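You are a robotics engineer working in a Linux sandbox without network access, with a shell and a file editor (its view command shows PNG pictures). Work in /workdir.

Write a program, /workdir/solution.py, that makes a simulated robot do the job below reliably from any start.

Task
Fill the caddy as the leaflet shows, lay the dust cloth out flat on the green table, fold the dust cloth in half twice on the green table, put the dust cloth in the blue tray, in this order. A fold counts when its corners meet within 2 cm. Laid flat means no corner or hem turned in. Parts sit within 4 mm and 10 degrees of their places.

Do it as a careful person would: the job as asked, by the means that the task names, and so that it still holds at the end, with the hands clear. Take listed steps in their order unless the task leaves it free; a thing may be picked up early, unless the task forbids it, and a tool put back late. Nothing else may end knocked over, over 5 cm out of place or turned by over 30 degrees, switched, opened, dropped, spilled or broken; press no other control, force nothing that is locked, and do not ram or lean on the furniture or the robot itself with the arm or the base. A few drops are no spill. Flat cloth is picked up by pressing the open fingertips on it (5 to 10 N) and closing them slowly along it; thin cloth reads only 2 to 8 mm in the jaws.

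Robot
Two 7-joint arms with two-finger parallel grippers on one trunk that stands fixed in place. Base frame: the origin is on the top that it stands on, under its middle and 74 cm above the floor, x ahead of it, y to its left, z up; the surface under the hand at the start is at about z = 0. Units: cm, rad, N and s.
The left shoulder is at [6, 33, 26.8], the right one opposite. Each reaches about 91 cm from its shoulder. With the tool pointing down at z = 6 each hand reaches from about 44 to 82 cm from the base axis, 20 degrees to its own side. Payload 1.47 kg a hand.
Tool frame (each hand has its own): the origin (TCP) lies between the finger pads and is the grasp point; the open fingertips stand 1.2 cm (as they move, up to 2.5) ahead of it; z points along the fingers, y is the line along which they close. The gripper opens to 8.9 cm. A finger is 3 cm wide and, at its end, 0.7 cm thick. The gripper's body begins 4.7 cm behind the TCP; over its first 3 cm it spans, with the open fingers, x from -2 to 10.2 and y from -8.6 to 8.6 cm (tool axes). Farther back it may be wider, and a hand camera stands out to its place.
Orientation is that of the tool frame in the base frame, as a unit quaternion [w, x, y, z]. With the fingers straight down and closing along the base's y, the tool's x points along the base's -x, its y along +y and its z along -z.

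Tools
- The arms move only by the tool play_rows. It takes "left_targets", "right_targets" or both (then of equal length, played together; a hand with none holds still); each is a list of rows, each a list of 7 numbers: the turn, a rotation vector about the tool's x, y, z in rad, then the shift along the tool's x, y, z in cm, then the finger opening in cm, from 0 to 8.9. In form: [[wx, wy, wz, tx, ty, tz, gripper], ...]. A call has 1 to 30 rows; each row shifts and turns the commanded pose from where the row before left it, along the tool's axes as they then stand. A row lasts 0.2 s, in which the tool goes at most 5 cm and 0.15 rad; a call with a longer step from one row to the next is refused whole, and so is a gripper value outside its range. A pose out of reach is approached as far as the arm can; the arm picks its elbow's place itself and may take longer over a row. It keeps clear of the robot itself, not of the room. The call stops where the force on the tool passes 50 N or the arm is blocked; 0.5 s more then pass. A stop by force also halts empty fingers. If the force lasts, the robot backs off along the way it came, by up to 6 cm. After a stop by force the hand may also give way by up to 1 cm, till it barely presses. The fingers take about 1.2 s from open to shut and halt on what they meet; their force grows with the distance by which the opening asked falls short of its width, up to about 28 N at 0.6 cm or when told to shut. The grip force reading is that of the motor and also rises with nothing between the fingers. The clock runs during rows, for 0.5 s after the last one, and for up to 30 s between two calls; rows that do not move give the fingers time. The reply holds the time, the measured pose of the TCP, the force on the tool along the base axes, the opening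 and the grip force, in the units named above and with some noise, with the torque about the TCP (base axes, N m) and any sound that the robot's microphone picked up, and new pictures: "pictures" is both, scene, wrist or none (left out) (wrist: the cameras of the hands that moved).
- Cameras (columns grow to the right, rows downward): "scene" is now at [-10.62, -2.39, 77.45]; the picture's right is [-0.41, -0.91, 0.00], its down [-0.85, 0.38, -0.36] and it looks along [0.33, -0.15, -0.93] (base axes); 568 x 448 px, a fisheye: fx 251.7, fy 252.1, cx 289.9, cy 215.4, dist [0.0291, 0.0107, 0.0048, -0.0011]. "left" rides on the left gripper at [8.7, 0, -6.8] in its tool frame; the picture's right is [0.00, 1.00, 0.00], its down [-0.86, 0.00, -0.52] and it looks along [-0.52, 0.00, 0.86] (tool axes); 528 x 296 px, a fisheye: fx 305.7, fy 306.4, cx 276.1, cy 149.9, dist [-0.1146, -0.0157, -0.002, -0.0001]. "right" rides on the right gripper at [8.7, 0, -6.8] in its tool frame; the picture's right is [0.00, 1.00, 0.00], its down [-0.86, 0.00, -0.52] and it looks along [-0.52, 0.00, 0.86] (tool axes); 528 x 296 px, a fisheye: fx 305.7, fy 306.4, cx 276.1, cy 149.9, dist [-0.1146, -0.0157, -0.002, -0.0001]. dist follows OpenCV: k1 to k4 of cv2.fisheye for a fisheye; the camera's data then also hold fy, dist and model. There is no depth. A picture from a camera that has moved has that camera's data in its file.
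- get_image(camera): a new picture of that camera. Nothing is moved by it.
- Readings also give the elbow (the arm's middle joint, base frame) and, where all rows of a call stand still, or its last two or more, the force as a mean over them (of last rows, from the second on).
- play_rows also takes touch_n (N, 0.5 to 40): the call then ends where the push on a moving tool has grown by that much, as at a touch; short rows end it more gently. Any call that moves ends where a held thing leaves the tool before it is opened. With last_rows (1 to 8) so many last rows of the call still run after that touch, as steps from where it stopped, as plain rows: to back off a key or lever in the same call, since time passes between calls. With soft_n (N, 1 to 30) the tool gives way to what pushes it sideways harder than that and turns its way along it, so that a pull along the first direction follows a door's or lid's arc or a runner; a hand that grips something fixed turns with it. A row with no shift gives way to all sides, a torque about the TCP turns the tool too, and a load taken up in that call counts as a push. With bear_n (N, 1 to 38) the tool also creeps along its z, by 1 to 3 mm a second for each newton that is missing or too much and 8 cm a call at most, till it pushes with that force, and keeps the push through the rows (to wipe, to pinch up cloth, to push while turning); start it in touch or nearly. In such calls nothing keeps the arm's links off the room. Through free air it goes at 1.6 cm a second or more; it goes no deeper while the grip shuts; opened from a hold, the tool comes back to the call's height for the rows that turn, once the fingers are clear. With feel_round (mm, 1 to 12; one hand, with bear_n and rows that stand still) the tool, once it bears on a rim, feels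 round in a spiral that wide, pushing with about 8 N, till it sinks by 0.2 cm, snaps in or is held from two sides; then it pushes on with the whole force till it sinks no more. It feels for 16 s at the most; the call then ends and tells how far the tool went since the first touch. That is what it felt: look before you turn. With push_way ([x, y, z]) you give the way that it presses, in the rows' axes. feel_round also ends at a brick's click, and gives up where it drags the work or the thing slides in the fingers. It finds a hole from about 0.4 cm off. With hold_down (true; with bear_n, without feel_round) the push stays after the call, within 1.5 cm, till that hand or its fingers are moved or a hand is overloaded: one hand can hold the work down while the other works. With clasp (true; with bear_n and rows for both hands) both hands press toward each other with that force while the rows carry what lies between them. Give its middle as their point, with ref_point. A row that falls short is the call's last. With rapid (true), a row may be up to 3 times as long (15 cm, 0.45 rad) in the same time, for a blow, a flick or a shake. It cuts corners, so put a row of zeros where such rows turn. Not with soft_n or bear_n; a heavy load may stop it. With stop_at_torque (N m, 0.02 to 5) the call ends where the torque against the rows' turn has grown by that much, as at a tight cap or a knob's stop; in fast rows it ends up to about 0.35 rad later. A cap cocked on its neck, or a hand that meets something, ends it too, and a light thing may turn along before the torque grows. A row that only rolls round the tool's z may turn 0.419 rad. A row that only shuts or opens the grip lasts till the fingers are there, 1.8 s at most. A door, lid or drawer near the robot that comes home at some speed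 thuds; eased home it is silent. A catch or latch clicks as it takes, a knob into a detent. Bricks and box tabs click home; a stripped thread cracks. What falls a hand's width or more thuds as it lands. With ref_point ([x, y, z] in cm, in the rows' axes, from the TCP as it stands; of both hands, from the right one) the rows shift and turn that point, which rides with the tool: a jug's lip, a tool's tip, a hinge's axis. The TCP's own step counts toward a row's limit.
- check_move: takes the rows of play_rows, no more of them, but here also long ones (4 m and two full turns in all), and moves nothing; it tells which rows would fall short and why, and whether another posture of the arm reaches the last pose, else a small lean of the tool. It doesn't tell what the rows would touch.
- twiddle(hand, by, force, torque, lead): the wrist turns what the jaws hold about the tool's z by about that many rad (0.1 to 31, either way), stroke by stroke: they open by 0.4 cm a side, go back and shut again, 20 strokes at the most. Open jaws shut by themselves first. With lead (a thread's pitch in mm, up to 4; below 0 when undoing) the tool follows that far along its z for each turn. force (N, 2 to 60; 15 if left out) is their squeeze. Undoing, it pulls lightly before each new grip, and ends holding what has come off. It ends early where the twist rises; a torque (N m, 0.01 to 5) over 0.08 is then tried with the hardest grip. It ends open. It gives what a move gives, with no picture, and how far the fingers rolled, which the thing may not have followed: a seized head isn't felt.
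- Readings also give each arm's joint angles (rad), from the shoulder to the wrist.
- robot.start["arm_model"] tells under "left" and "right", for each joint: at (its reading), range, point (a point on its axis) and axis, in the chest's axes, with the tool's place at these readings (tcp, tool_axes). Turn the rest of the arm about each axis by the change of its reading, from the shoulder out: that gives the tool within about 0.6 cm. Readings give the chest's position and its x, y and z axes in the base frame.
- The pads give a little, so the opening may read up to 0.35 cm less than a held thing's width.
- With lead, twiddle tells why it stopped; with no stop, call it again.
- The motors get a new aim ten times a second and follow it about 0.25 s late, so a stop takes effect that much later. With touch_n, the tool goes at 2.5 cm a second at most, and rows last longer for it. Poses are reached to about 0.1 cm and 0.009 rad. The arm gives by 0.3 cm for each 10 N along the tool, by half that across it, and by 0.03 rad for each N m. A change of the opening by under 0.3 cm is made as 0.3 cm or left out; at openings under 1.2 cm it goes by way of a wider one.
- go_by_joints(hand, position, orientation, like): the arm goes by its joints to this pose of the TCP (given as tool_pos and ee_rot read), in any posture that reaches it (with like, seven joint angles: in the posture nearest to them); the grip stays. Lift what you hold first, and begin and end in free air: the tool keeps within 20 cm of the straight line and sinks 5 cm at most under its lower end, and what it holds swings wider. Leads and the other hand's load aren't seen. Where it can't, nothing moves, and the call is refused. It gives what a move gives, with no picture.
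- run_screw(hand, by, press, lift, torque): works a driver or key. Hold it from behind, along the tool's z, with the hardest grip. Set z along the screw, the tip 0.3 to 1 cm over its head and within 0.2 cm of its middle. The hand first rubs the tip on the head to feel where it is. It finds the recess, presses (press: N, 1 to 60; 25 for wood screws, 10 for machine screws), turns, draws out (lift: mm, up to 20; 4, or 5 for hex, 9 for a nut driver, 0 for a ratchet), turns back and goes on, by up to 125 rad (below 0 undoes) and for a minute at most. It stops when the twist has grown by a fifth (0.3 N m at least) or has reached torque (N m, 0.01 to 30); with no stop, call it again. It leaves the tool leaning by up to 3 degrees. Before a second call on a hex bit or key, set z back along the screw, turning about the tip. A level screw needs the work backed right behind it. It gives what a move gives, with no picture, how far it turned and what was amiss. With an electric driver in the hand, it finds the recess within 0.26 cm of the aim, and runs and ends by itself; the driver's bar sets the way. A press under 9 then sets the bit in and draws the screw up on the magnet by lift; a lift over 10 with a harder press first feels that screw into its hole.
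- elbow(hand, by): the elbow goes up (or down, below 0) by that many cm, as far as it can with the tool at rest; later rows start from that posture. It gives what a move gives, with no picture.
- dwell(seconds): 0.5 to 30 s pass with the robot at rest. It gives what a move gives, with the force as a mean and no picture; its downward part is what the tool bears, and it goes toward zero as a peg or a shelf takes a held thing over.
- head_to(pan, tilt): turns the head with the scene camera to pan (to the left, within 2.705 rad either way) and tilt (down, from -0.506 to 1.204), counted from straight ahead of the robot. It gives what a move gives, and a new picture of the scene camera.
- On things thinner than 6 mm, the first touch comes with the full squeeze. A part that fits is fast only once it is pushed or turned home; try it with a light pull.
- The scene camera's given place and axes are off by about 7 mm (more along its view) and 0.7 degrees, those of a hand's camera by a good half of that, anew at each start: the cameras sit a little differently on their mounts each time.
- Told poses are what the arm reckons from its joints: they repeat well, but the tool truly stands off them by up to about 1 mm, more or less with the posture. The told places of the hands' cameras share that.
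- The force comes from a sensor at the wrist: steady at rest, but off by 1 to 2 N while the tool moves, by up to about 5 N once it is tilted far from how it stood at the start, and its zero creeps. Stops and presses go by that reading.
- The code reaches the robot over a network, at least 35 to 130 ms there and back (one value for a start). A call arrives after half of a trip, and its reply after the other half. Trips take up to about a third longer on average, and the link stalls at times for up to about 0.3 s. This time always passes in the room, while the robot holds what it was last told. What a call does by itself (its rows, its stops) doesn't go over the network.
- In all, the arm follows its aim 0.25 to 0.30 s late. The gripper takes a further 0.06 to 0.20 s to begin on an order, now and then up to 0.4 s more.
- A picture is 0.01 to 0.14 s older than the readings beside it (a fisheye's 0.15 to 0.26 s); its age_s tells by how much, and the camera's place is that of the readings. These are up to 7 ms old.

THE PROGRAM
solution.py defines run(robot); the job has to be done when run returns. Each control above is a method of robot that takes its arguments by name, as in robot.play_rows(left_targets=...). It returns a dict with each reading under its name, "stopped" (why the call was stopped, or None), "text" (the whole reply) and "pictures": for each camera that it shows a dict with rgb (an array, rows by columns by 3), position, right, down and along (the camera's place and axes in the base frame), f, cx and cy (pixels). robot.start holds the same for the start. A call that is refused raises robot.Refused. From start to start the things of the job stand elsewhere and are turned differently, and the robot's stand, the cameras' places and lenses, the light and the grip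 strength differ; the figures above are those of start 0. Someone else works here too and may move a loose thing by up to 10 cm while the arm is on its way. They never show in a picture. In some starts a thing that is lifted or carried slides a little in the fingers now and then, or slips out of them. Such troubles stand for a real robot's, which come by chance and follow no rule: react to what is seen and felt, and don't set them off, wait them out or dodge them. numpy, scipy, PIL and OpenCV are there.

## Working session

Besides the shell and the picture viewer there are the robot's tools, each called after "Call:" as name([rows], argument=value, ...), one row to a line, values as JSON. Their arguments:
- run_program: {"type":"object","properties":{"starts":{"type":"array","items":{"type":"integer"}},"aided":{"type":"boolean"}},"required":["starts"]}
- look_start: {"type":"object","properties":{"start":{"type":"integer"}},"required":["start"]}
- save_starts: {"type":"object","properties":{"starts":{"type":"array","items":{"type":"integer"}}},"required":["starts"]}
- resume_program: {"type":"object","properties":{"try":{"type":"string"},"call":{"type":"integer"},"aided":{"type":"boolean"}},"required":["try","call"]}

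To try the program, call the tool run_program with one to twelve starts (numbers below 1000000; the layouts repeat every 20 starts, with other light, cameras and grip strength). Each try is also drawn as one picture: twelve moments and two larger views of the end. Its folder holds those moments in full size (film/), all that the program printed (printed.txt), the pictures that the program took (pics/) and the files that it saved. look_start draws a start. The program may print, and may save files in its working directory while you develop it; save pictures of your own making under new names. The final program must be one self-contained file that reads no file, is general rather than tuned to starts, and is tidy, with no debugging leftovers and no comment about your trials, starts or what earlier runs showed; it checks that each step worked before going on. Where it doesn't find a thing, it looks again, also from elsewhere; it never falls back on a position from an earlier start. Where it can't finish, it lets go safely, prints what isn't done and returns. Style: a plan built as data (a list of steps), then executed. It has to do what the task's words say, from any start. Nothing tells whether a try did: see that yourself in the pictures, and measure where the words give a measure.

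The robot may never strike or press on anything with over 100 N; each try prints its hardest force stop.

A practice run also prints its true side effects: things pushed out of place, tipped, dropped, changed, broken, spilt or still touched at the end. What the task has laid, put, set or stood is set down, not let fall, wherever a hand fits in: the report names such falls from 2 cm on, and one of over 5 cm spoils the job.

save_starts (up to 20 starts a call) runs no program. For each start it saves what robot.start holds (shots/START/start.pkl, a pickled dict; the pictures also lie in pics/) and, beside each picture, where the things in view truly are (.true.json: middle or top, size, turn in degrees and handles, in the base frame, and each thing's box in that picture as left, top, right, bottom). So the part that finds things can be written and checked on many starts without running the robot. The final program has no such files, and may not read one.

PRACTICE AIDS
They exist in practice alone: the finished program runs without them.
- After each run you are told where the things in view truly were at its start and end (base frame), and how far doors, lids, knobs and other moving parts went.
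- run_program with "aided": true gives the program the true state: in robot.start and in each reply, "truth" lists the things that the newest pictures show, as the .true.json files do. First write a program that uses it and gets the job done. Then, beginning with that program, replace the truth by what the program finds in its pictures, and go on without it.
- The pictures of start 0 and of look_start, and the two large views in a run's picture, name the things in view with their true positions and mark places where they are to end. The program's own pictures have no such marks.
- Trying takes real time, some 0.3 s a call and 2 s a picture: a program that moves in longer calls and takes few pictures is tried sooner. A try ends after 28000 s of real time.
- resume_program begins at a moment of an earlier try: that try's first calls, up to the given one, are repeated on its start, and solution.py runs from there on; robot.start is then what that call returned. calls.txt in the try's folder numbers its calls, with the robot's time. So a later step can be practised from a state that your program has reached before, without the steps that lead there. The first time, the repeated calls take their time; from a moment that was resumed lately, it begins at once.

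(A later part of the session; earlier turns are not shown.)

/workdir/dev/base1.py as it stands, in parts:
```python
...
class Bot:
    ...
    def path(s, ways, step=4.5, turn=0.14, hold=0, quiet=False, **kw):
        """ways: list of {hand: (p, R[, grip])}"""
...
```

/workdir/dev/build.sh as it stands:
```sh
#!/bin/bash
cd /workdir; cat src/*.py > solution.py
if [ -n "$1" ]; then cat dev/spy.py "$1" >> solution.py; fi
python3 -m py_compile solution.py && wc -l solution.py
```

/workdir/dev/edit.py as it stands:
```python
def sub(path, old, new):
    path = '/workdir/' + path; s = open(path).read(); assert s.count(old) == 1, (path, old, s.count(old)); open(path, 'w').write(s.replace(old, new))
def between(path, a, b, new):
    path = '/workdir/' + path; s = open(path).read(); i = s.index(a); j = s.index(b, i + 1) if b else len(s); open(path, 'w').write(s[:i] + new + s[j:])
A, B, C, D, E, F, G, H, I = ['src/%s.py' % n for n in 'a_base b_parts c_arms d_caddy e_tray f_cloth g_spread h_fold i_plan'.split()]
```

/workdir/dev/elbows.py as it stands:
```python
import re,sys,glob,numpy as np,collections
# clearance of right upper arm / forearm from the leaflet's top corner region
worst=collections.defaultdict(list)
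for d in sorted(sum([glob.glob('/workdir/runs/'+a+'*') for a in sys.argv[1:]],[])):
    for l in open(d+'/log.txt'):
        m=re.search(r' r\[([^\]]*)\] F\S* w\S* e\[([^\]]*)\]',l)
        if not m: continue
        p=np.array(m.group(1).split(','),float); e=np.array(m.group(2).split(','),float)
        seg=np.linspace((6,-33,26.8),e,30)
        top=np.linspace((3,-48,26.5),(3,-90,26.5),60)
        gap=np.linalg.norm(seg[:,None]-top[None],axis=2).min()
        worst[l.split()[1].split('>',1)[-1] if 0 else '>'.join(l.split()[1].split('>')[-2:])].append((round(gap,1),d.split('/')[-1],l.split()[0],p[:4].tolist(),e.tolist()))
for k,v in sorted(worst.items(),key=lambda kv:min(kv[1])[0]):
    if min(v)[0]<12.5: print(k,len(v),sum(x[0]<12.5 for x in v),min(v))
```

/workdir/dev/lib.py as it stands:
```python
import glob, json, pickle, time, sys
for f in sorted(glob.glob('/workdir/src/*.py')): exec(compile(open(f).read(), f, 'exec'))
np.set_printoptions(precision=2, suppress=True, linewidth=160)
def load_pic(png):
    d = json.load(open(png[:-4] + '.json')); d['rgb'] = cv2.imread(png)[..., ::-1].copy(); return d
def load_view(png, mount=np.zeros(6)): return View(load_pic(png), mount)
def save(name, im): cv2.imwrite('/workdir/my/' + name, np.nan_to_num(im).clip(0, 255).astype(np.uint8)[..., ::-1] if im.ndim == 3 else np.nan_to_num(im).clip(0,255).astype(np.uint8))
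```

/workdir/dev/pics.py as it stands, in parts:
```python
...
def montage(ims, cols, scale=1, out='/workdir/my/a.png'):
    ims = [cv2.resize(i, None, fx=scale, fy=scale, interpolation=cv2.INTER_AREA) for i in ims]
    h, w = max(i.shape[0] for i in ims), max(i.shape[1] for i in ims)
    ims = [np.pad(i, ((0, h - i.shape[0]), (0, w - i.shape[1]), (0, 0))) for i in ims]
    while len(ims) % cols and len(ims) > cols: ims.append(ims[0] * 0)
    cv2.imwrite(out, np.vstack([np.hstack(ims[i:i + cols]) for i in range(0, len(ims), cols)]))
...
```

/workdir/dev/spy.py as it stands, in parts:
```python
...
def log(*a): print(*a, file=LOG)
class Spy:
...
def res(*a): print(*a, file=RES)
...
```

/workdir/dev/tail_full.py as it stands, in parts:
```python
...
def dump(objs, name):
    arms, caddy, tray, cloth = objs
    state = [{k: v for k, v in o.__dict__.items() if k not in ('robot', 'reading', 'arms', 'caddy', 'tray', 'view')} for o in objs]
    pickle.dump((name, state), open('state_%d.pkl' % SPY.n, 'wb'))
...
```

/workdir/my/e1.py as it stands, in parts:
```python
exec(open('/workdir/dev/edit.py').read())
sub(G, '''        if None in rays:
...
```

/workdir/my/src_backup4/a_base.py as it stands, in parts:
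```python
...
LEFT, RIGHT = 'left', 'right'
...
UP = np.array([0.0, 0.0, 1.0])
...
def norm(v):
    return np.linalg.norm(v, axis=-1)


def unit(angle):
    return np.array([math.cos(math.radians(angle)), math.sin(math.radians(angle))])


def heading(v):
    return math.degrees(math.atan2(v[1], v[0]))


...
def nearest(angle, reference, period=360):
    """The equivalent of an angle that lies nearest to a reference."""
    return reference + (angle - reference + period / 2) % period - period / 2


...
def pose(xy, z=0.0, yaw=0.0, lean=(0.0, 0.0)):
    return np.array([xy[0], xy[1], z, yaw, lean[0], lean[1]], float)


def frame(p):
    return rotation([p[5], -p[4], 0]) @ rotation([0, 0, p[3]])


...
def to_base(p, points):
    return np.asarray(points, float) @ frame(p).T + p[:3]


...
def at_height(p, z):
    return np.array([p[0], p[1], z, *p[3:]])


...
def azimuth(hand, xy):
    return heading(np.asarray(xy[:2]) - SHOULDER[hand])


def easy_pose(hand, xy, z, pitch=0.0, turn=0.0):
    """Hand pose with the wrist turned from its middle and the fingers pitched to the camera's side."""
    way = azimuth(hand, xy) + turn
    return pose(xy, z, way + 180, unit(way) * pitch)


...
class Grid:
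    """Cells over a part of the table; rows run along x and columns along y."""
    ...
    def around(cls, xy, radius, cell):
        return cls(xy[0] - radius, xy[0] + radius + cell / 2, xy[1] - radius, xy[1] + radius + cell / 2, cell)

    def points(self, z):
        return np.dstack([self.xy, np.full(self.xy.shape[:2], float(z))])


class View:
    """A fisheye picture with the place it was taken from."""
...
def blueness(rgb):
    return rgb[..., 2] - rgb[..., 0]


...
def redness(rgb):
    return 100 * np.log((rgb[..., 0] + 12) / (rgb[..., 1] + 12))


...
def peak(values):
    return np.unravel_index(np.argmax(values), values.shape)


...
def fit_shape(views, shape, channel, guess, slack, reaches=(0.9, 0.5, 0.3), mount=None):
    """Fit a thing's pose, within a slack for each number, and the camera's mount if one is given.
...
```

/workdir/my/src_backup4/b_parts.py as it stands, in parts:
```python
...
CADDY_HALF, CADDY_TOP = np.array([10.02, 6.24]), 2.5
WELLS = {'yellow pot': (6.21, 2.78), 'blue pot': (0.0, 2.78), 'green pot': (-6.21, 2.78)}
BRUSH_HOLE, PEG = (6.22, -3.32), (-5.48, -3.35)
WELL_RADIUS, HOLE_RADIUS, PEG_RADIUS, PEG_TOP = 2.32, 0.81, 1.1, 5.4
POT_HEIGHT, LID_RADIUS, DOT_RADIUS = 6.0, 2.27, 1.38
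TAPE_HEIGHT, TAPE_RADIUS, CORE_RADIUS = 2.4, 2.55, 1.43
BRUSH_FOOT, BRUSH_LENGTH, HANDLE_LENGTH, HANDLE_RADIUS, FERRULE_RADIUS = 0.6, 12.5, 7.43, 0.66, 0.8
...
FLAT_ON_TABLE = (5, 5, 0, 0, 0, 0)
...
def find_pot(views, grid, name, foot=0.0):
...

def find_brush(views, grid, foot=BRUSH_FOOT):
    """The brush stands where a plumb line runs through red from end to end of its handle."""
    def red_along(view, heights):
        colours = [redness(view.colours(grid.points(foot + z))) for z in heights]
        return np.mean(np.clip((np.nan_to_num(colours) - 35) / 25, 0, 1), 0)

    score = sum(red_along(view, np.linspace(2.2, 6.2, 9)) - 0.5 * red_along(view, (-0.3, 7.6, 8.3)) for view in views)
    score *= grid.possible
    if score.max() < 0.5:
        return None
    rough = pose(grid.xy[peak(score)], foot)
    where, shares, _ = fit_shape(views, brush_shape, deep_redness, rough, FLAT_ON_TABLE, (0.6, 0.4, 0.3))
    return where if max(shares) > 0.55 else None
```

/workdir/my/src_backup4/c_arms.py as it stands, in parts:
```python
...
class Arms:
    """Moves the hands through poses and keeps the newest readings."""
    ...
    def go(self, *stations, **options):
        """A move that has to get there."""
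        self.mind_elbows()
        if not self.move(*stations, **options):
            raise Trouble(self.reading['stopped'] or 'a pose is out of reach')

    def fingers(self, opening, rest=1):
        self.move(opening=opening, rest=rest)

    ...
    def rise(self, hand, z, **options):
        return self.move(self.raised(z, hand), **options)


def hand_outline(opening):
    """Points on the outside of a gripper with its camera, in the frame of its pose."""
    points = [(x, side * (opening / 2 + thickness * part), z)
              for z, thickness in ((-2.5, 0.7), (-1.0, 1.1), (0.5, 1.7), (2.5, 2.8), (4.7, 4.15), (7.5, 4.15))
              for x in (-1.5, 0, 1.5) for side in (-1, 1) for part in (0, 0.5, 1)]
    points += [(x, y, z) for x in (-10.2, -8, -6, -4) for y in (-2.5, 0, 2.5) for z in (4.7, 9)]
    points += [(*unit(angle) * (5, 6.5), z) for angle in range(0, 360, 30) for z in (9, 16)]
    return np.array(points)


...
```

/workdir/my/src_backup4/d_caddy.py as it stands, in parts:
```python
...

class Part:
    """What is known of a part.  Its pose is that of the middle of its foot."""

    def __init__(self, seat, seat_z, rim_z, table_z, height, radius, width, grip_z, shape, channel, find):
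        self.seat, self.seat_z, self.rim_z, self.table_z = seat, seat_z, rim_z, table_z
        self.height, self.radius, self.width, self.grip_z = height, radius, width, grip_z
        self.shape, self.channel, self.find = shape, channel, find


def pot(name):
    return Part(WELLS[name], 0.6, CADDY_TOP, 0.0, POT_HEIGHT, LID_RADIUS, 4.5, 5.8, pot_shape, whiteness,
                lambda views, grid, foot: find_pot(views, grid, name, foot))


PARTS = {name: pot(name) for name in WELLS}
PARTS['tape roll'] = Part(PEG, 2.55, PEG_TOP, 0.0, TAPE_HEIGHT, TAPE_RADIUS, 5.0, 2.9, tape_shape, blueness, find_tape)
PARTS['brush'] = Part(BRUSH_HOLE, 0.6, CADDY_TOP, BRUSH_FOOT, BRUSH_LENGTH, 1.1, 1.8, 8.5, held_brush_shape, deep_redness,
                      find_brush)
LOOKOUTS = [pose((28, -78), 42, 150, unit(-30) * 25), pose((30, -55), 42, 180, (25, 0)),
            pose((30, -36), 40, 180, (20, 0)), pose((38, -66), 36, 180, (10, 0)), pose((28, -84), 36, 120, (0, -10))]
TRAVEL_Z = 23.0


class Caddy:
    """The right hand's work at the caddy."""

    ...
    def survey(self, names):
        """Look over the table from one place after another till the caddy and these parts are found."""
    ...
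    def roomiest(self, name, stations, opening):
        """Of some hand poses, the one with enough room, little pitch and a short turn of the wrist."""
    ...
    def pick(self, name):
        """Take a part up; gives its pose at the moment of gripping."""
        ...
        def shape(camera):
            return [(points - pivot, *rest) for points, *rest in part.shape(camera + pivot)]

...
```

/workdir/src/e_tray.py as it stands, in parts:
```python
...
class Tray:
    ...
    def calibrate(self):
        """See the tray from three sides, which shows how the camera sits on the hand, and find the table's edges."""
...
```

```bash
cd /workdir; cat > my/e2.py <<'E'
exec(open('/workdir/dev/edit.py').read())
sub(C, "for angle in range(0, 360, 30) for z in (9, 16)]", "for angle in range(0, 360, 30) for z in (9, 16, 23)]")
between(B, "def find_brush(views", None, open('/workdir/'+B).read()[open('/workdir/'+B).read().index("def find_brush(views"):].rstrip('\n') + '''


def against_table(view, points):
    """The logarithm of the colours at a table of points, less that of the table's own colour."""
    table = np.nanmedian(view.colours(Grid(16, 46, -88, -20, 1).points(0)), (0, 1))
    return np.log((view.colours(points) + 6) / (table + 6))


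def find_fallen(views, grid, bands, top, radius):
    """The pose of a round part that lies on its side, or None.

    Each band gives where it begins and ends along the part, half its width, and its colour against the table.
    """
    length = max(end for _, end, _, _ in bands)
    xy = Grid.around((0, 0), round(length / 2 / grid.cell + 1) * grid.cell, grid.cell).xy
    yaws = np.arange(0, 360, 8)
    scores = np.zeros((len(yaws), *grid.possible.shape))
    for view in views:
        colours, score = against_table(view, grid.points(top)), np.ones_like(scores)
        for start, end, half_width, colour in bands:
            off = colours - colour
            brighter = off.mean(-1)
            alike = np.nan_to_num(np.exp(-(norm(off - brighter[..., None]) / (0.08 + 0.5 * np.std(colour))) ** 2 - (brighter / 0.25) ** 2))
            for i, yaw in enumerate(yaws):
                along = xy @ unit(yaw) + length / 2
                band = (along > start) & (along < end) & (np.abs(xy @ unit(yaw + 90)) < half_width)
                score[i] *= cv2.filter2D(alike, -1, band / band.sum())
        scores += np.maximum(score, 0) ** (1 / len(bands))
    turn, *cell = peak(scores * grid.possible)
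    if scores[(turn, *cell)] < 0.4:
        return None
    return pose(grid.xy[tuple(cell)] - unit(yaws[turn]) * length / 2, radius, 0, unit(yaws[turn]) * -90)


def bare_spots(view):
    """The most open places on the table."""
    grid = Grid(16, 52, -92, -12, 0.5)
    colours = cv2.medianBlur(np.nan_to_num(against_table(view, grid.points(0)), nan=9), 5)
    bare = np.pad((colours.std(-1) < 0.05) & (np.abs(colours.mean(-1)) < 0.5), 1)
    clearance = cv2.distanceTransform(bare.astype(np.uint8), cv2.DIST_L2, 3)[1:-1:4, 1:-1:4]
    return grid.xy[::4, ::4][clearance >= 0.8 * clearance.max()]
''')
between(D, "class Part:", "LOOKOUTS", '''class Part:
    """What is known of a part.  Its pose is that of the middle of its foot."""

    def __init__(self, seat, seat_z, rim_z, table_z, height, radius, width, grip_z, shape, channel, find, bands=None):
        self.seat, self.seat_z, self.rim_z, self.table_z = seat, seat_z, rim_z, table_z
        self.height, self.radius, self.width, self.grip_z = height, radius, width, grip_z
        self.shape, self.channel, self.find, self.bands = shape, channel, find, bands


def pot(name, colour):
    return Part(WELLS[name], 0.6, CADDY_TOP, 0.0, POT_HEIGHT, LID_RADIUS, 4.5, 5.8, pot_shape, whiteness,
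                lambda views, grid, foot: find_pot(views, grid, name, foot),
                [(0.0, 5.0, 1.0, colour), (5.2, POT_HEIGHT, 1.0, (0.8, 0.65, 0.75))])


def lies(where):
    return norm(where[4:]) > 45


PARTS = {name: pot(name, colour) for name, colour in
         (('yellow pot', (0.72, 0.27, -0.55)), ('blue pot', (-0.42, -0.27, 0.18)), ('green pot', (0.32, 0.32, 0.33)))}
PARTS['tape roll'] = Part(PEG, 2.55, PEG_TOP, 0.0, TAPE_HEIGHT, TAPE_RADIUS, 5.0, 2.9, tape_shape, blueness, find_tape)
PARTS['brush'] = Part(BRUSH_HOLE, 0.6, CADDY_TOP, BRUSH_FOOT, BRUSH_LENGTH, 1.1, 1.8, 8.5, held_brush_shape, deep_redness,
                      find_brush, [(0.0, 7.4, 0.45, (0.3, -0.9, -0.9)), (9.8, BRUSH_LENGTH, 0.6, (0.6, 0.3, 0.15))])
''')
E
python3 my/e2.py; cat > my/t1.py <<'E'
def run(robot):
    global SPY
    SPY = robot = Spy(robot); arms = Arms(robot); caddy = Caddy(arms)
    caddy.calibrate()
    rng = np.random.default_rng(int(caddy.where[3] * 100) % 1000)
    first = [View.__new__(View)]
    views = caddy.survey(list(PARTS))
    staged = {}
    for name in ['yellow pot', 'blue pot', 'green pot', 'brush']:
        try:
            held = caddy.pick(name); arms.rise(RIGHT, 20)
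            t0 = rng.uniform(-120, 120)
            spots = [held[:2] + d for d in [(0, 0)]] if name != 'brush' else bare_spots(views[1])
            st = caddy.roomiest(name, [easy_pose(RIGHT, s, 5.6, 62, t0 + t) for s in spots for t in range(-60, 61, 20)], 6)
            arms.go({RIGHT: at_height(st, 20)}, {RIGHT: st}, step=3); arms.fingers({RIGHT: 8.9}, rest=4); arms.rise(RIGHT, 20)
            staged[name] = st[3]
        except Trouble as e: res(name, e); arms.fingers({RIGHT: 8.9}); arms.rise(RIGHT, 20)
    arms.fingers({RIGHT: 0}); arms.rise(RIGHT, 40)
    out = []
    def shot(tag):
        p = robot.get_image(camera=RIGHT)['pictures'][RIGHT]; out.append((tag, dict(p), robot.truth))
    for l in LOOKOUTS:
        arms.go({RIGHT: l}, rest=1); shot('lookout')
    T = {t['name']: t for _, _, tr in out for t in tr}
    for name, tn in (('yellow pot', 'yellow paint sample'), ('blue pot', 'blue paint sample'), ('green pot', 'green paint sample'), ('brush', 'round sash brush')):
        if tn not in T: continue
        res(name, staged.get(name), T[tn])
        c = T[tn]['centre']; turn = np.clip(nearest(staged.get(name, 0) - azimuth(RIGHT, c), 0), -150, 150)
        try:
            arms.go({RIGHT: easy_pose(RIGHT, c, 17, 0, turn)}, opening={RIGHT: 6.5}, rest=1); shot(name)
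        except Trouble as e: res(e)
    pickle.dump((out, staged, arms.mount, caddy.where, caddy.leaflet, caddy.parts, views[1].__dict__), open('lying.pkl', 'wb'))
E
dev/build.sh my/t1.py
```

```text
1756 solution.py
```

Call:
run_program(starts=[41,43,46,52,55,58], aided=true)

```text
start 41: the program ran to its end; ended at 221 s after 127 calls; force stops 1, the hardest at 60 N; side effects: none; picture: runs/055_start41/film.png
truly, at the start (base frame, cm): touch-up caddy middle [33.1, -88.0, 2.7], turned 171.0 degrees; green paint sample middle [25.6, -62.1, 3.0], turned -79.0 degrees; blue paint sample middle [43.1, -71.7, 3.0], turned -43.0 degrees; yellow paint sample middle [39.4, -44.3, 3.0], turned 11.0 degrees; small tape roll middle [29.7, -75.8, 1.2], turned 169.0 degrees; round sash brush middle [46.0, -63.0, 6.9], turned 90.0 degrees; dust cloth middle [31.5, -35.2, 2.2], its own corners [[32.9, -22.0, 1.4], [24.6, -28.2, 0.1], [23.1, -34.3, 0.1], [38.1, -42.5, 1.0]], 23% lying open; green table top [24.0, -30.0, 0.0], turned 90.0 degrees; blue tray top [26.1, 8.8, 0.4], turned 77.0 degrees; leaflet middle [7.5, -67.5, 13.3], turned 85.0 degrees; blue tray middle [26.1, 8.8, 1.8], turned 77.0 degrees
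truly, at the end (base frame, cm): touch-up caddy middle [33.1, -88.0, 2.7], turned 171.0 degrees; green paint sample middle [20.3, -69.2, 2.3], turned 86.0 degrees; blue paint sample middle [45.2, -74.6, 3.0], turned -104.0 degrees; yellow paint sample middle [38.7, -44.7, 2.3], turned -131.0 degrees; round sash brush middle [46.8, -63.7, 6.8], turned 90.0 degrees; dust cloth middle [31.4, -35.4, 2.1], its own corners [[32.9, -22.0, 1.3], [24.6, -28.2, 0.1], [23.5, -34.9, 0.1], [38.1, -42.8, 0.1]], 23% lying open; green table top [24.0, -30.0, 0.0], turned 90.0 degrees; blue tray top [26.1, 8.8, 0.4], turned 77.0 degrees; blue tray middle [26.1, 8.8, 1.8], turned 77.0 degrees; leaflet middle [7.4, -67.5, 13.3], turned 85.0 degrees

start 43: the program ran to its end; ended at 148 s after 79 calls; force stops 0; side effects: none; picture: runs/055_start43/film.png
truly, at the start (base frame, cm): touch-up caddy middle [24.1, -62.4, 2.7], turned 83.0 degrees; green paint sample middle [42.5, -78.0, 3.0], turned 52.0 degrees; blue paint sample middle [43.0, -42.0, 3.0], turned -106.0 degrees; yellow paint sample middle [36.8, -57.7, 3.0], turned -135.0 degrees; small tape roll middle [47.7, -59.3, 1.2], turned -169.0 degrees; round sash brush middle [46.0, -53.0, 6.9], turned 90.0 degrees; dust cloth middle [29.3, -24.2, 2.4], its own corners [[40.2, -14.4, 0.5], [27.5, -13.0, 0.1], [23.5, -18.0, 0.1], [27.0, -32.5, 0.5]], 22% lying open; green table top [24.0, -20.0, 0.0], turned 90.0 degrees; blue tray top [23.3, 9.7, 0.4], turned 94.0 degrees; leaflet middle [5.1, -69.0, 13.3], turned 90.0 degrees; blue tray middle [23.3, 9.7, 1.8], turned 94.0 degrees
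truly, at the end (base frame, cm): touch-up caddy middle [24.1, -62.4, 2.7], turned 83.0 degrees; green paint sample middle [39.2, -81.3, 2.3], turned -132.0 degrees; blue paint sample middle [45.7, -41.4, 3.0], turned -31.0 degrees; yellow paint sample middle [36.9, -57.6, 2.3], turned -153.0 degrees; small tape roll middle [47.7, -59.3, 1.2], turned -169.0 degrees; round sash brush middle [39.0, -70.5, 0.9], turned 48.0 degrees; dust cloth middle [29.3, -24.2, 2.4], its own corners [[40.2, -14.4, 0.5], [27.5, -13.0, 0.1], [23.5, -18.0, 0.1], [27.0, -32.5, 0.5]], 22% lying open; green table top [24.0, -20.0, 0.0], turned 90.0 degrees; blue tray top [23.3, 9.7, 0.4], turned 94.0 degrees; leaflet middle [5.1, -69.1, 13.3], turned 90.0 degrees; blue tray middle [23.3, 9.7, 1.8], turned 94.0 degrees

start 46: the program ran to its end; ended at 128 s after 73 calls; force stops 0; side effects: none; picture: runs/055_start46/film.png
truly, at the start (base frame, cm): touch-up caddy middle [21.1, -56.6, 2.7], turned 92.0 degrees; green paint sample middle [29.3, -76.5, 3.0], turned -38.0 degrees; blue paint sample middle [34.4, -64.3, 3.0], turned -23.0 degrees; yellow paint sample middle [38.5, -75.0, 3.0], turned 95.0 degrees; small tape roll middle [34.3, -44.5, 1.2], turned -70.0 degrees; round sash brush middle [41.0, -58.0, 6.9], turned 90.0 degrees; dust cloth middle [29.9, -31.1, 2.2], its own corners [[35.0, -19.1, 0.1], [25.2, -20.7, 0.1], [21.4, -27.0, 0.1], [31.0, -39.5, 0.1]], 24% lying open; green table top [19.0, -25.0, 0.0], turned 90.0 degrees; blue tray top [26.4, 14.3, 0.4], turned 95.0 degrees; leaflet middle [1.3, -72.0, 13.3], turned 93.0 degrees; blue tray middle [26.4, 14.3, 1.8], turned 95.0 degrees
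truly, at the end (base frame, cm): touch-up caddy middle [21.1, -56.6, 2.7], turned 92.0 degrees; green paint sample middle [29.5, -76.2, 2.3], turned 55.0 degrees; blue paint sample middle [34.4, -64.3, 2.2], turned -63.0 degrees; yellow paint sample middle [35.8, -74.1, 2.2], turned 68.0 degrees; small tape roll middle [34.3, -44.5, 1.2], turned -70.0 degrees; round sash brush middle [45.9, -70.6, 0.9], turned 83.0 degrees; dust cloth middle [29.9, -31.1, 2.2], its own corners [[35.0, -19.1, 0.1], [25.2, -20.7, 0.1], [21.4, -27.0, 0.1], [31.0, -39.5, 0.1]], 24% lying open; green table top [19.0, -25.0, 0.0], turned 90.0 degrees; blue tray top [26.4, 14.3, 0.4], turned 95.0 degrees; blue tray middle [26.4, 14.3, 1.8], turned 95.0 degrees; leaflet middle [1.3, -72.0, 13.3], turned 93.0 degrees

start 52: the program ran to its end; ended at 134 s after 75 calls; force stops 0; side effects: none; picture: runs/055_start52/film.png
truly, at the start (base frame, cm): touch-up caddy middle [25.5, -52.1, 2.7], turned 90.0 degrees; green paint sample middle [44.8, -38.8, 3.0], turned -87.0 degrees; blue paint sample middle [44.1, -74.1, 3.0], turned -135.0 degrees; yellow paint sample middle [38.1, -64.7, 3.0], turned 148.0 degrees; small tape roll middle [39.0, -47.3, 1.2], turned 69.0 degrees; round sash brush middle [46.0, -53.0, 6.9], turned 90.0 degrees; dust cloth middle [33.6, -20.1, 2.4], its own corners [[36.4, -6.9, 0.4], [27.1, -11.4, 0.1], [20.7, -18.7, 1.2], [35.7, -28.1, 0.1]], 23% lying open; green table top [24.0, -20.0, 0.0], turned 90.0 degrees; blue tray top [33.2, 14.7, 0.4], turned 101.0 degrees; leaflet middle [5.1, -69.0, 13.3], turned 90.0 degrees; blue tray middle [33.2, 14.7, 1.8], turned 101.0 degrees
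truly, at the end (base frame, cm): touch-up caddy middle [25.5, -52.1, 2.7], turned 90.0 degrees; green paint sample middle [44.8, -39.4, 2.3], turned -118.0 degrees; blue paint sample middle [50.7, -64.8, 2.3], turned 144.0 degrees; yellow paint sample middle [38.1, -65.1, 2.2], turned -174.0 degrees; small tape roll middle [39.0, -47.3, 1.2], turned 69.0 degrees; round sash brush middle [32.9, -76.2, 0.9], turned 52.0 degrees; dust cloth middle [33.6, -20.1, 2.4], its own corners [[36.4, -6.9, 0.4], [27.1, -11.4, 0.1], [20.7, -18.7, 1.2], [35.7, -28.1, 0.1]], 23% lying open; green table top [24.0, -20.0, 0.0], turned 90.0 degrees; blue tray top [33.2, 14.7, 0.4], turned 101.0 degrees; leaflet middle [4.5, -68.8, 13.3], turned 92.0 degrees; blue tray middle [33.2, 14.7, 1.8], turned 101.0 degrees

start 55: the program ran to its end; ended at 138 s after 76 calls; force stops 0; side effects: none; picture: runs/055_start55/film.png
truly, at the start (base frame, cm): touch-up caddy middle [27.5, -84.5, 2.7], turned 175.0 degrees; green paint sample middle [40.2, -69.9, 3.0], turned 32.0 degrees; blue paint sample middle [46.4, -84.5, 3.0], turned -76.0 degrees; yellow paint sample middle [17.3, -51.1, 3.0], turned -22.0 degrees; small tape roll middle [50.9, -76.1, 1.2], turned 91.0 degrees; round sash brush middle [46.0, -63.0, 6.9], turned 90.0 degrees; dust cloth middle [31.3, -26.0, 2.1], its own corners [[36.7, -13.1, 0.2], [24.6, -16.3, 0.1], [19.6, -20.6, 0.1], [31.7, -33.1, 0.1]], 25% lying open; green table top [24.0, -30.0, 0.0], turned 90.0 degrees; blue tray top [25.1, 4.7, 0.4], turned 101.0 degrees; leaflet middle [5.1, -79.0, 13.3], turned 90.0 degrees; blue tray middle [25.1, 4.7, 1.8], turned 101.0 degrees
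truly, at the end (base frame, cm): touch-up caddy middle [27.5, -84.5, 2.7], turned 175.0 degrees; green paint sample middle [43.0, -71.4, 3.0], turned 85.0 degrees; blue paint sample middle [46.4, -84.9, 2.3], turned -136.0 degrees; yellow paint sample middle [17.4, -51.5, 2.3], turned -15.0 degrees; small tape roll middle [50.9, -76.1, 1.2], turned 91.0 degrees; round sash brush middle [38.2, -46.9, 0.9], turned 23.0 degrees; dust cloth middle [31.3, -26.0, 2.1], its own corners [[36.7, -13.1, 0.2], [24.6, -16.3, 0.1], [19.6, -20.6, 0.1], [31.7, -33.1, 0.1]], 25% lying open; green table top [24.0, -30.0, 0.0], turned 90.0 degrees; blue tray top [25.1, 4.7, 0.4], turned 101.0 degrees; blue tray middle [25.1, 4.7, 1.8], turned 101.0 degrees
solution.py:210: RuntimeWarning: Mean of empty slice
  image = np.nan_to_num(image - np.nanmean(image)).astype(np.float32)

start 58: the program crashed; ended at 106 s after 63 calls; force stops 1, the hardest at 50 N; side effects: none; picture: runs/055_start58/film.png
truly, at the start (base frame, cm): touch-up caddy middle [23.8, -58.8, 2.7], turned 97.0 degrees; green paint sample middle [35.4, -37.7, 3.0], turned 155.0 degrees; blue paint sample middle [39.3, -62.2, 3.0], turned 19.0 degrees; yellow paint sample middle [45.5, -38.9, 3.0], turned 166.0 degrees; small tape roll middle [36.5, -76.4, 1.2], turned -17.0 degrees; round sash brush middle [46.0, -53.0, 6.9], turned 90.0 degrees; dust cloth middle [33.4, -23.7, 2.6], its own corners [[44.9, -15.6, 1.3], [32.5, -13.4, 0.1], [28.5, -18.8, 0.1], [31.4, -31.4, 1.9]], 22% lying open; green table top [24.0, -20.0, 0.0], turned 90.0 degrees; blue tray top [27.3, 7.3, 0.4], turned 79.0 degrees; leaflet middle [5.1, -69.0, 13.3], turned 90.0 degrees; blue tray middle [27.3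, 7.3, 1.8], turned 79.0 degrees
truly, at the end (base frame, cm): touch-up caddy middle [23.8, -58.8, 2.7], turned 97.0 degrees; green paint sample middle [36.2, -36.5, 3.0], turned 94.0 degrees; blue paint sample middle [46.3, -67.8, 2.3], turned 46.0 degrees; yellow paint sample middle [46.6, -34.8, 3.0], turned -106.0 degrees; small tape roll middle [36.5, -76.4, 1.2], turned -17.0 degrees; round sash brush middle [46.2, -53.6, 6.9], turned 88.0 degrees; dust cloth middle [33.4, -23.7, 2.6], its own corners [[44.9, -15.6, 1.3], [32.5, -13.4, 0.1], [28.5, -18.8, 0.1], [31.4, -31.4, 1.9]], 22% lying open; green table top [24.0, -20.0, 0.0], turned 90.0 degrees; blue tray top [27.3, 7.3, 0.4], turned 79.0 degrees; blue tray middle [27.3, 7.3, 1.8], turned 79.0 degrees; leaflet middle [5.1, -69.0, 13.3], turned 90.0 degrees
Traceback (most recent call last):
  File "solution.py", line 1747, in run
    arms.go({RIGHT: l}, rest=1); shot('lookout')
    ~~~~~~~^^^^^^^^^^^^^^^^^^^^
  File "solution.py", line 578, in go
    raise Trouble(self.reading['stopped'] or 'a pose is out of reach')
<run_path>.Trouble: a pose is out of reach
```

```bash
cd /workdir; for s in 41 43 46 52 55 58; do echo "== $s"; cut -c1-230 runs/055_start$s/res.txt | sed "s/'name': '[a-z ]*', //; s/, 'box.*//"; grep -E "stopped|passed|reach|left the|sound" runs/055_start$s/log.txt | grep -v mind_el | cut -c1-220; done; python3 dev/elbows.py 055 | tail
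```

```text
== 41
blue pot stopped in row 17 (right hand): the force on the tool passed its limit at 60 N (the readings are from after the stop); the commanded pose is now the measured one
brush the brush could not be gripped
yellow pot 116.3609688339098 {'centre': [38.7, -44.7, 2.3], 'size': [4.6, 4.6, 6.0], 'yaw': -131.0, 'tilt': 89, 'foot_top_z': [-0.2, 4.7]}
blue pot None {'centre': [45.2, -74.6, 3.0], 'size': [4.6, 4.6, 6.0], 'yaw': -104.0, 'tilt': 0, 'foot_top_z': [0.0, 6.0]}
green pot -4.391012593990695 {'centre': [20.3, -69.2, 2.3], 'size': [4.6, 4.6, 6.0], 'yaw': 86.0, 'tilt': 89, 'foot_top_z': [-0.3, 4.8]}
brush None {'centre': [46.8, -63.7, 6.8], 'size': [2.1, 2.1, 12.5], 'yaw': 90.0, 'tilt': 12, 'foot_top_z': [0.4, 13.3]}
34  t66 r[44.3,-72.7,10.2,84.9,0.9,-56.1] F[1.6,-0.4,0.8] w4.46 e[22,-35,52]  the force on the tool passed its limit at
== 43
blue pot stopped in row 21 (right hand): the arm was blocked (forearm on something outside); the commanded pose is now the measured one
yellow pot 114.52167177835508 {'centre': [36.9, -57.6, 2.3], 'size': [4.6, 4.6, 6.0], 'yaw': -153.0, 'tilt': 89, 'foot_top_z': [-0.5, 5.0]}
blue pot None {'centre': [45.7, -41.4, 3.0], 'size': [4.6, 4.6, 6.0], 'yaw': -31.0, 'tilt': 0, 'foot_top_z': [0.0, 6.0]}
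green pot 125.22067120223056 {'centre': [39.2, -81.3, 2.3], 'size': [4.6, 4.6, 6.0], 'yaw': -132.0, 'tilt': 89, 'foot_top_z': [-0.5, 5.0]}
brush 135.48900250747718 {'centre': [39.0, -70.5, 0.9], 'size': [2.1, 2.1, 12.5], 'yaw': 48.0, 'tilt': 88, 'foot_top_z': [-0.7, 2.6]}
== 46
yellow pot stopped in row 15 (right hand): the held thing left the tool; the commanded pose is now the measured one
yellow pot None {'centre': [35.8, -74.1, 2.2], 'size': [4.6, 4.6, 6.0], 'yaw': 68.0, 'tilt': 89, 'foot_top_z': [-1.0, 5.4]}
blue pot 204.49972704046058 {'centre': [34.4, -64.3, 2.2], 'size': [4.6, 4.6, 6.0], 'yaw': -63.0, 'tilt': 89, 'foot_top_z': [-0.5, 4.9]}
green pot 147.49051249725537 {'centre': [29.5, -76.2, 2.3], 'size': [4.6, 4.6, 6.0], 'yaw': 55.0, 'tilt': 89, 'foot_top_z': [-0.9, 5.4]}
brush 148.8411579382883 {'centre': [45.9, -70.6, 0.9], 'size': [2.1, 2.1, 12.5], 'yaw': 83.0, 'tilt': 88, 'foot_top_z': [-0.6, 2.3]}
23  t42 r[38.4,-75.0,7.2,159.0,58.0,-22.5] F[-0.3,-0.6,0.5] w1.73 e[12,-47,53]  the held thing left the tool; the command
== 52
brush stopped in row 14 (right hand): the arm was blocked (forearm on something outside); the commanded pose is now the measured one
yellow pot 99.49248790423044 {'centre': [38.1, -65.1, 2.2], 'size': [4.6, 4.6, 6.0], 'yaw': -174.0, 'tilt': 89, 'foot_top_z': [-0.5, 4.9]}
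blue pot 127.04507195929612 {'centre': [50.7, -64.8, 2.3], 'size': [4.6, 4.6, 6.0], 'yaw': 144.0, 'tilt': 89, 'foot_top_z': [-1.0, 5.5]}
green pot 147.33227945962847 {'centre': [44.8, -39.4, 2.3], 'size': [4.6, 4.6, 6.0], 'yaw': -118.0, 'tilt': 89, 'foot_top_z': [-1.0, 5.5]}
brush None {'centre': [32.9, -76.2, 0.9], 'size': [2.1, 2.1, 12.5], 'yaw': 52.0, 'tilt': 88, 'foot_top_z': [-0.7, 2.6]}
32 rise t59 r[44.1,-74.3,20.0,102.8,0.3,-0.4] F[-0.2,-0.6,0.1] w2.59 e[13,-46,53]  the held thing left the tool; the command
== 55
green pot stopped in row 18 (right hand): the arm was blocked (forearm on something outside); the commanded pose is now the measured one
yellow pot 251.84371918245716 {'centre': [17.4, -51.5, 2.3], 'size': [4.6, 4.6, 6.0], 'yaw': -15.0, 'tilt': 89, 'foot_top_z': [-0.5, 5.0]}
blue pot 130.95692638420587 {'centre': [46.4, -84.9, 2.3], 'size': [4.6, 4.6, 6.0], 'yaw': -136.0, 'tilt': 89, 'foot_top_z': [-1.0, 5.5]}
green pot None {'centre': [43.0, -71.4, 3.0], 'size': [4.6, 4.6, 6.0], 'yaw': 85.0, 'tilt': 0, 'foot_top_z': [0.0, 6.0]}
brush 112.30710355515862 {'centre': [38.2, -46.9, 0.9], 'size': [2.1, 2.1, 12.5], 'yaw': 23.0, 'tilt': 88, 'foot_top_z': [-0.7, 2.6]}
== 58
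yellow pot stopped in row 24 (right hand): the force on the tool passed its limit at 50 N (the readings are from after the stop); the commanded pose is now the measured one
blue pot stopped in row 17 (right hand): the arm was blocked (forearm on something outside); the commanded pose is now the measured one
green pot a pose is out of reach
brush a pose is out of reach
23  t43 r[46.0,-39.3,8.5,261.4,10.8,59.2] F[-0.4,-0.3,-3.5] w4.51 e[18,-44,52]  the force on the tool passed its limit at
fingers 30 6 (np.float64(8.1), '055_start55', '42', [40.5, -70.4, 10.1, 149.6], [-1.0, -58.0, 42.0])
t62 2 2 (np.float64(8.1), '055_start58', '32', [39.5, -62.6, 14.7, 152.5], [-6.0, -56.0, 40.0])
t81 1 1 (np.float64(8.1), '055_start55', '41', [40.4, -70.4, 10.1, 149.5], [-1.0, -58.0, 42.0])
t106 2 1 (np.float64(8.7), '055_start43', '53', [38.2, -70.0, 5.8, 135.8], [-10.0, -55.0, 39.0])
t100 1 1 (np.float64(8.9), '055_start52', '51', [32.0, -76.1, 7.0, 140.7], [-3.0, -56.0, 43.0])
t66 2 1 (np.float64(9.4), '055_start43', '33', [43.1, -42.5, 12.5, 207.7], [-9.0, -54.0, 41.0])
rise 52 2 (np.float64(10.9), '055_start58', '34', [39.5, -62.6, 20.0, 152.5], [-8.0, -52.0, 45.0])
t110 2 1 (np.float64(11.0), '055_start55', '56', [28.0, -78.0, 42.2, 150.2], [-11.0, -51.0, 43.0])
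survey>rise 16 1 (np.float64(11.7), '055_start41', '12', [36.5, -87.8, 36.4, 254.8], [19.0, -56.0, 42.0])
```

```bash
cd /workdir; cat > my/ly.py <<'E'
exec(open('/workdir/dev/lib.py').read())
DATA = {}
for s in (41, 43, 46, 52, 55):
    DATA[s] = pickle.load(open(f'/workdir/runs/055_start{s}/lying.pkl', 'rb'))
E
python3 - <<'E'
exec(open('/workdir/my/ly.py').read())
sys.path.insert(0,'/workdir/dev'); from pics import montage
ims=[]
for s in (43,46,52,55):
    out=DATA[s][0]
    for k in (1,3,7,8): ims.append(out[k][1]['rgb'][...,::-1].astype(np.uint8).copy())
montage(ims,4,0.85)
E
```

```text
(no output)
```

View /workdir/my/a.png

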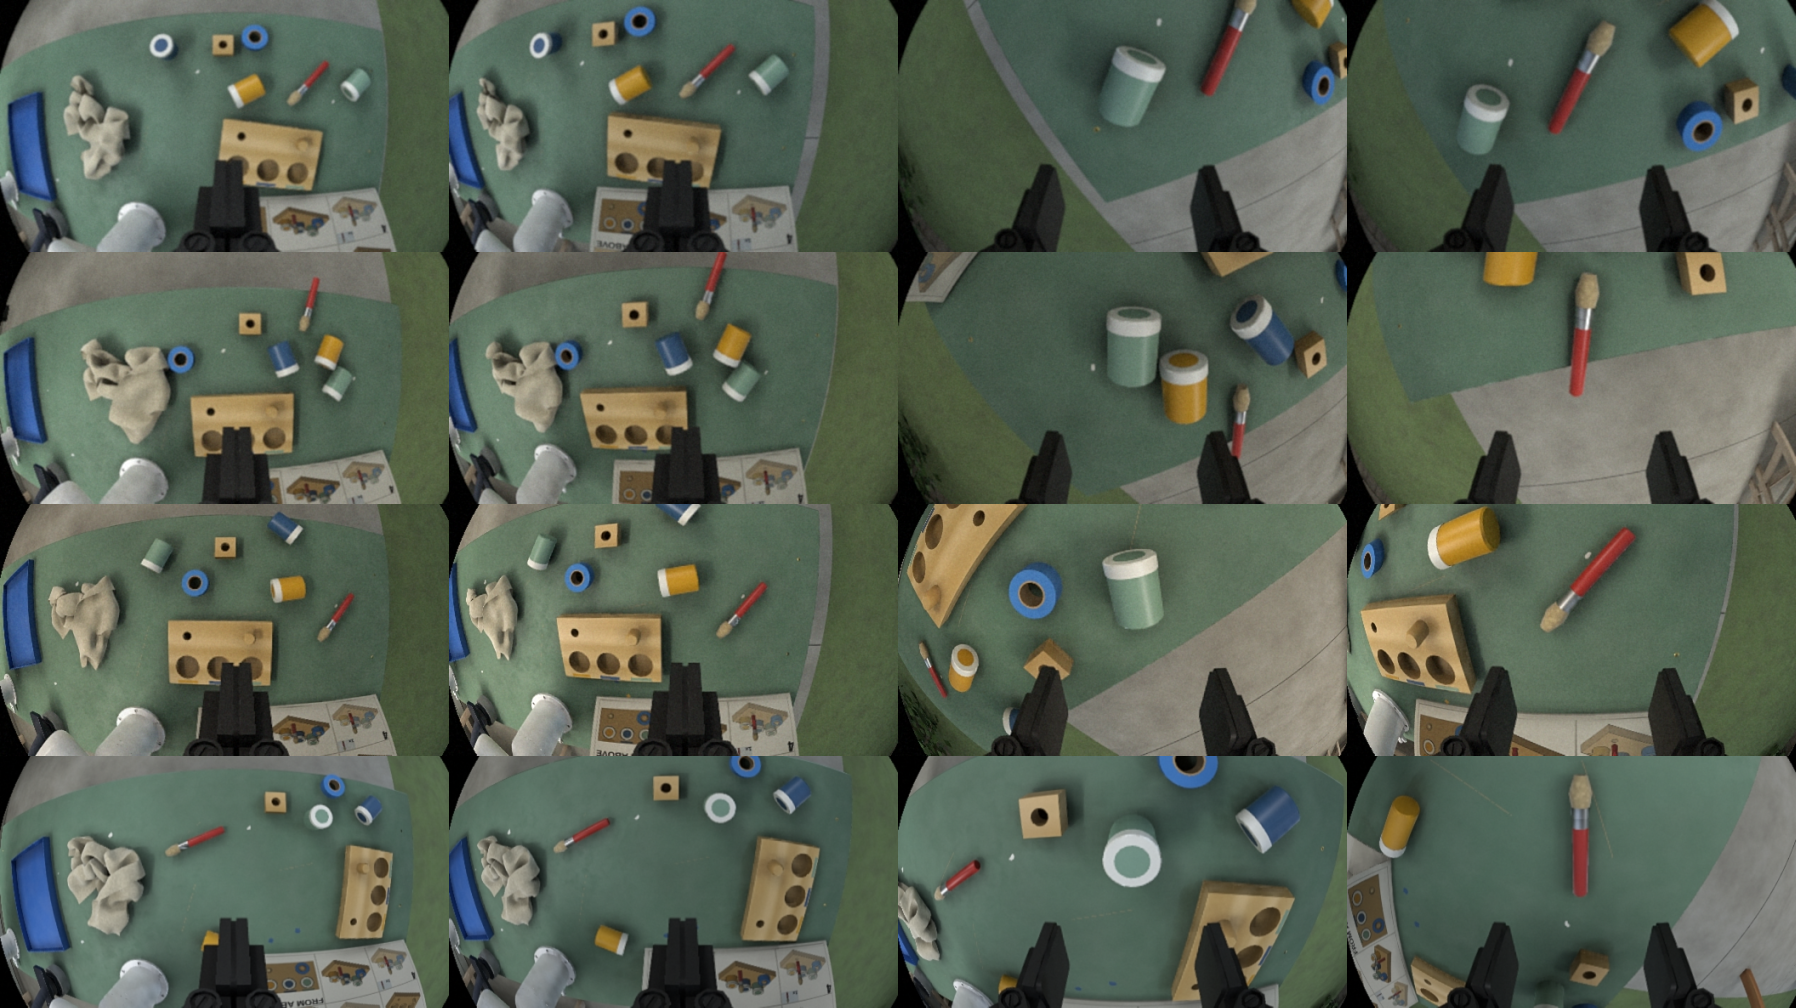

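```bash
cd /workdir; cat > my/ly2.py <<'E'
exec(open('/workdir/my/ly.py').read())
TN={'yellow pot':'yellow paint sample','blue pot':'blue paint sample','green pot':'green paint sample','brush':'round sash brush'}
for s,(out,staged,mount,where,leaflet,parts,_) in DATA.items():
    T={t['name']:t for _,_,tr in out for t in tr}
    views=[View(p,mount[RIGHT]) for tag,p,_ in out if tag=='lookout']
    c=Caddy(None); c.leaflet=leaflet; c.where=where
    for name,tn in TN.items():
        t=T[tn]; part=PARTS[name]; row=[s,name[:5],t['tilt']]
        for vs,grid in ((views,c.grid(cell=0.4)),([View(p,mount[RIGHT]) for tag,p,_ in out if tag==name],c.grid(t['centre'][:2],0.2))):
            t0=time.time(); SC=[]
            w=find_fallen(vs,grid,part.bands,2*part.radius-0.2 if name!='brush' else 1.4,part.radius)
            if w is None: row+=['None']; continue
            mid=to_base(w,UP*part.height/2); h=heading(frame(w)[:2,2])
            row+=['|',(mid[:2]-t['centre'][:2]).round(1),round(nearest(h-t['yaw']-90,0,180)),round(nearest(h-staged.get(name,np.nan),0)) if name in staged else '?','%.2f'%LAST, '%.1fs'%(time.time()-t0)]
        up=part.find(views,c.grid(),part.table_z)
        print(*row, 'upright' if up is not None else '')
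E
sed -i 's/^    if scores\[(turn, \*cell)\] < 0.4:/    global LAST; LAST = scores[(turn, *cell)]\n&/' src/b_parts.py; python3 my/ly2.py
```

```text
41 yello 89 | [ 0.1 -0.1] -11 12 3.18 0.6s | [-0.6 -0.4] -11 12 0.67 0.2s 
41 blue  0 | [-0.4  0.2] -10 ? 2.13 0.6s | [-0.  0.] 26 ? 0.66 0.1s upright
41 green 89 | [-0.3  0.4] 4 4 2.52 0.6s | [0.2 1. ] 4 4 0.66 0.2s 
41 brush 12 | [-17.6 -25.1] 32 ? 0.87 1.1s None upright
43 yello 89 | [0.3 0. ] 3 5 3.57 0.6s | [-0.4 -0.2] 11 13 0.72 0.1s 
43 blue  0 | [-0.5  1. ] -67 ? 1.42 0.6s None upright
43 green 89 | [0.8 0.5] -2 11 3.37 0.6s | [0.4 0.2] 6 19 0.75 0.2s 
43 brush 88 | [ 0.2 -0.3] -2 1 2.04 1.0s | [-0.  -0.2] -2 1 0.54 0.2s 
46 yello 89 | [0.2 0.5] 2 ? 4.02 0.6s | [-0.  -0.4] -6 ? 0.81 0.2s 
46 blue  89 | [ 0.4 -0.5] -7 -4 3.87 0.6s | [0.2 0.2] -7 -4 0.87 0.2s 
46 green 89 | [0.5 0.6] -1 -3 3.80 0.6s | [-0.  -0.2] 7 5 0.81 0.2s 
46 brush 88 | [ 0.1 -0.2] -13 11 1.82 1.1s | [-0.  -0.2] -13 11 0.45 0.2s 
52 yello 89 | [ 0.7 -0.1] 8 5 3.73 0.6s | [ 0.2 -0.2] 16 13 0.79 0.2s 
52 blue  89 | [-0.7  0.8] 6 113 3.04 0.6s | [0.6 0. ] -2 105 0.72 0.2s 
52 green 89 | [ 0.4 -0.2] 8 13 3.87 0.6s | [-0.  -0.6] 0 5 0.72 0.2s 
52 brush 88 | [ 0.3 -0.2] -6 ? 2.10 1.1s | [ 0.2 -0.4] -6 ? 0.54 0.2s upright
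55 yello 89 | [ 0.6 -0.1] 1 4 2.70 0.6s | [ 0.8 -0.2] -7 -4 0.66 0.2s 
55 blue  89 | [0.4 0.1] -6 -3 3.98 0.6s | [-0.6 -0.8] -6 -3 0.73 0.2s 
55 green 0 | [-0.6 -0.2] 5 ? 2.21 0.6s | [-1.4  0.2] -19 ? 0.65 0.2s upright
55 brush 88 | [-0.2  0.1] -1 0 2.32 1.1s None upright
```

```bash
cd /workdir; python3 - <<'E'
exec(open('/workdir/dev/edit.py').read())
sub(B, '''    table = np.nanmedian(view.colours(Grid(16, 46, -88, -20, 1).points(0)), (0, 1))
''', '''    rgb = view.colours(Grid(16, 46, -88, -20, 0.5).points(0))
    table = np.median(rgb[(redness(rgb) < -5) & (np.abs(blueness(rgb)) < 0.25 * rgb[..., 1])], 0)
''')
E
cat > my/ly3.py <<'E'
exec(open('/workdir/my/ly.py').read())
TN={'yellow pot':'yellow paint sample','blue pot':'blue paint sample','green pot':'green paint sample','brush':'round sash brush'}
prof={n:[] for n in TN}
for s,(out,staged,mount,where,leaflet,parts,_) in DATA.items():
    T={t['name']:t for _,_,tr in out for t in tr}
    views=[View(p,mount[RIGHT]) for tag,p,_ in out if tag=='lookout']
    c=Caddy(None); c.leaflet=leaflet; c.where=where
    for name,tn in TN.items():
        t=T[tn]; part=PARTS[name]
        if t['tilt']<80: continue
        w=find_fallen(views,c.grid(cell=0.4),part.bands,2*part.radius-0.2 if name!='brush' else 1.4,part.radius)
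        h=nearest(t['yaw']+90,heading(frame(w)[:2,2]),180)
        for v in views+[View(p,mount[RIGHT]) for tag,p,_ in out if tag==name]:
            u=np.arange(-0.5,part.height+0.6,0.5)-part.height/2
            pts=np.array(t['centre'][:2])+u[None,:,None]*unit(h)+np.array([0,-1.5,1.5])[:,None,None]*(1 if name!='brush' else .3)*unit(h+90)
            z=np.array([4.4,3.8,3.8]) if name!='brush' else np.array([1.5,1.2,1.2])
            pts=np.dstack([pts,np.repeat(z[:,None],len(u),1)])
            prof[name].append(against_table(v,pts))
        if name=='brush':
            for k in (2,3,5):
                vs=views[:k]; up=find_brush(vs,c.grid(),0.6)
                print(s,k,None if up is None else (up[:2].round(), np.round(fit_shape(vs,brush_shape,deep_redness,up,FLAT_ON_TABLE,(0.3,))[1],2)))
for n,p in prof.items():
    p=np.array(p); print(n)
    for i in range(0,p.shape[2]):
        if n!='brush' and i not in (3,6,9,10,11,12,13) or n=='brush' and i%2: continue
        print('  ',i*0.5-0.5,np.nanmedian(p[:,0,i],0),np.nanstd(p[:,0,i].mean(-1)).round(2),np.nanmedian(p[:,1:,i],(0,1)))
E
python3 my/ly3.py
```

```text
43 2 None
43 3 None
43 5 None
46 2 None
46 3 None
46 5 None
52 2 None
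52 3 None
52 5 (array([ 34., -75.]), array([0.  , 0.54, 0.04, 0.73, 0.  ]))
55 2 None
55 3 None
55 5 (array([ 39., -48.]), array([0.  , 0.08, 0.48, 0.92, 0.  ]))
yellow pot
   1.0 [ 0.77  0.31 -0.49] 0.27 [ 0.66  0.18 -0.52]
   2.5 [ 0.77  0.31 -0.49] 0.27 [ 0.65  0.19 -0.56]
   4.0 [ 0.77  0.31 -0.46] 0.23 [ 0.62  0.15 -0.55]
   4.5 [ 0.76  0.34 -0.2 ] 0.26 [ 0.65  0.24 -0.24]
   5.0 [0.88 0.66 0.73] 0.3 [0.76 0.52 0.59]
   5.5 [0.89 0.69 0.81] 0.3 [0.75 0.56 0.67]
   6.0 [0.61 0.41 0.49] 0.45 [0.47 0.3  0.39]
blue pot
   1.0 [-0.3  -0.15  0.29] 0.11 [-0.36 -0.22  0.2 ]
   2.5 [-0.31 -0.14  0.3 ] 0.09 [-0.35 -0.22  0.2 ]
   4.0 [-0.33 -0.18  0.27] 0.08 [-0.39 -0.25  0.18]
   4.5 [-0.1  -0.09  0.28] 0.13 [-0.16 -0.16  0.2 ]
   5.0 [0.85 0.66 0.81] 0.06 [0.83 0.64 0.77]
   5.5 [0.87 0.67 0.8 ] 0.06 [0.8  0.62 0.74]
   6.0 [0.41 0.26 0.36] 0.22 [0.38 0.21 0.31]
green pot
   1.0 [0.28 0.29 0.32] 0.43 [0.17 0.18 0.21]
   2.5 [0.26 0.27 0.3 ] 0.28 [0.15 0.15 0.18]
   4.0 [0.28 0.28 0.32] 0.09 [0.18 0.18 0.23]
   4.5 [0.31 0.29 0.34] 0.15 [0.24 0.21 0.25]
   5.0 [0.79 0.61 0.73] 0.09 [0.7  0.52 0.65]
   5.5 [0.82 0.63 0.75] 0.09 [0.74 0.57 0.69]
   6.0 [0.59 0.41 0.51] 0.19 [0.49 0.34 0.43]
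brush
   -0.5 [-0.01 -0.11 -0.11] 0.28 [ 0.01 -0.1  -0.1 ]
   0.5 [ 0.46 -0.51 -0.4 ] 0.19 [ 0.38 -0.47 -0.38]
   1.5 [ 0.48 -0.53 -0.47] 0.18 [ 0.4  -0.49 -0.42]
   2.5 [ 0.51 -0.52 -0.42] 0.15 [ 0.4  -0.46 -0.39]
   3.5 [ 0.52 -0.52 -0.43] 0.11 [ 0.42 -0.49 -0.42]
   4.5 [ 0.54 -0.52 -0.42] 0.11 [ 0.43 -0.52 -0.44]
   5.5 [ 0.53 -0.54 -0.43] 0.1 [ 0.44 -0.58 -0.49]
   6.5 [ 0.52 -0.59 -0.51] 0.09 [ 0.46 -0.49 -0.39]
   7.5 [0.4  0.05 0.21] 0.21 [ 0.39 -0.    0.14]
   8.5 [0.36 0.19 0.38] 0.24 [0.32 0.16 0.33]
   9.5 [0.41 0.18 0.13] 0.21 [0.43 0.17 0.14]
   10.5 [0.54 0.23 0.12] 0.23 [0.51 0.21 0.1 ]
   11.5 [0.52 0.23 0.13] 0.35 [0.4  0.13 0.06]
   12.5 [ 0.08 -0.04 -0.08] 0.19 [ 0.   -0.08 -0.12]
```

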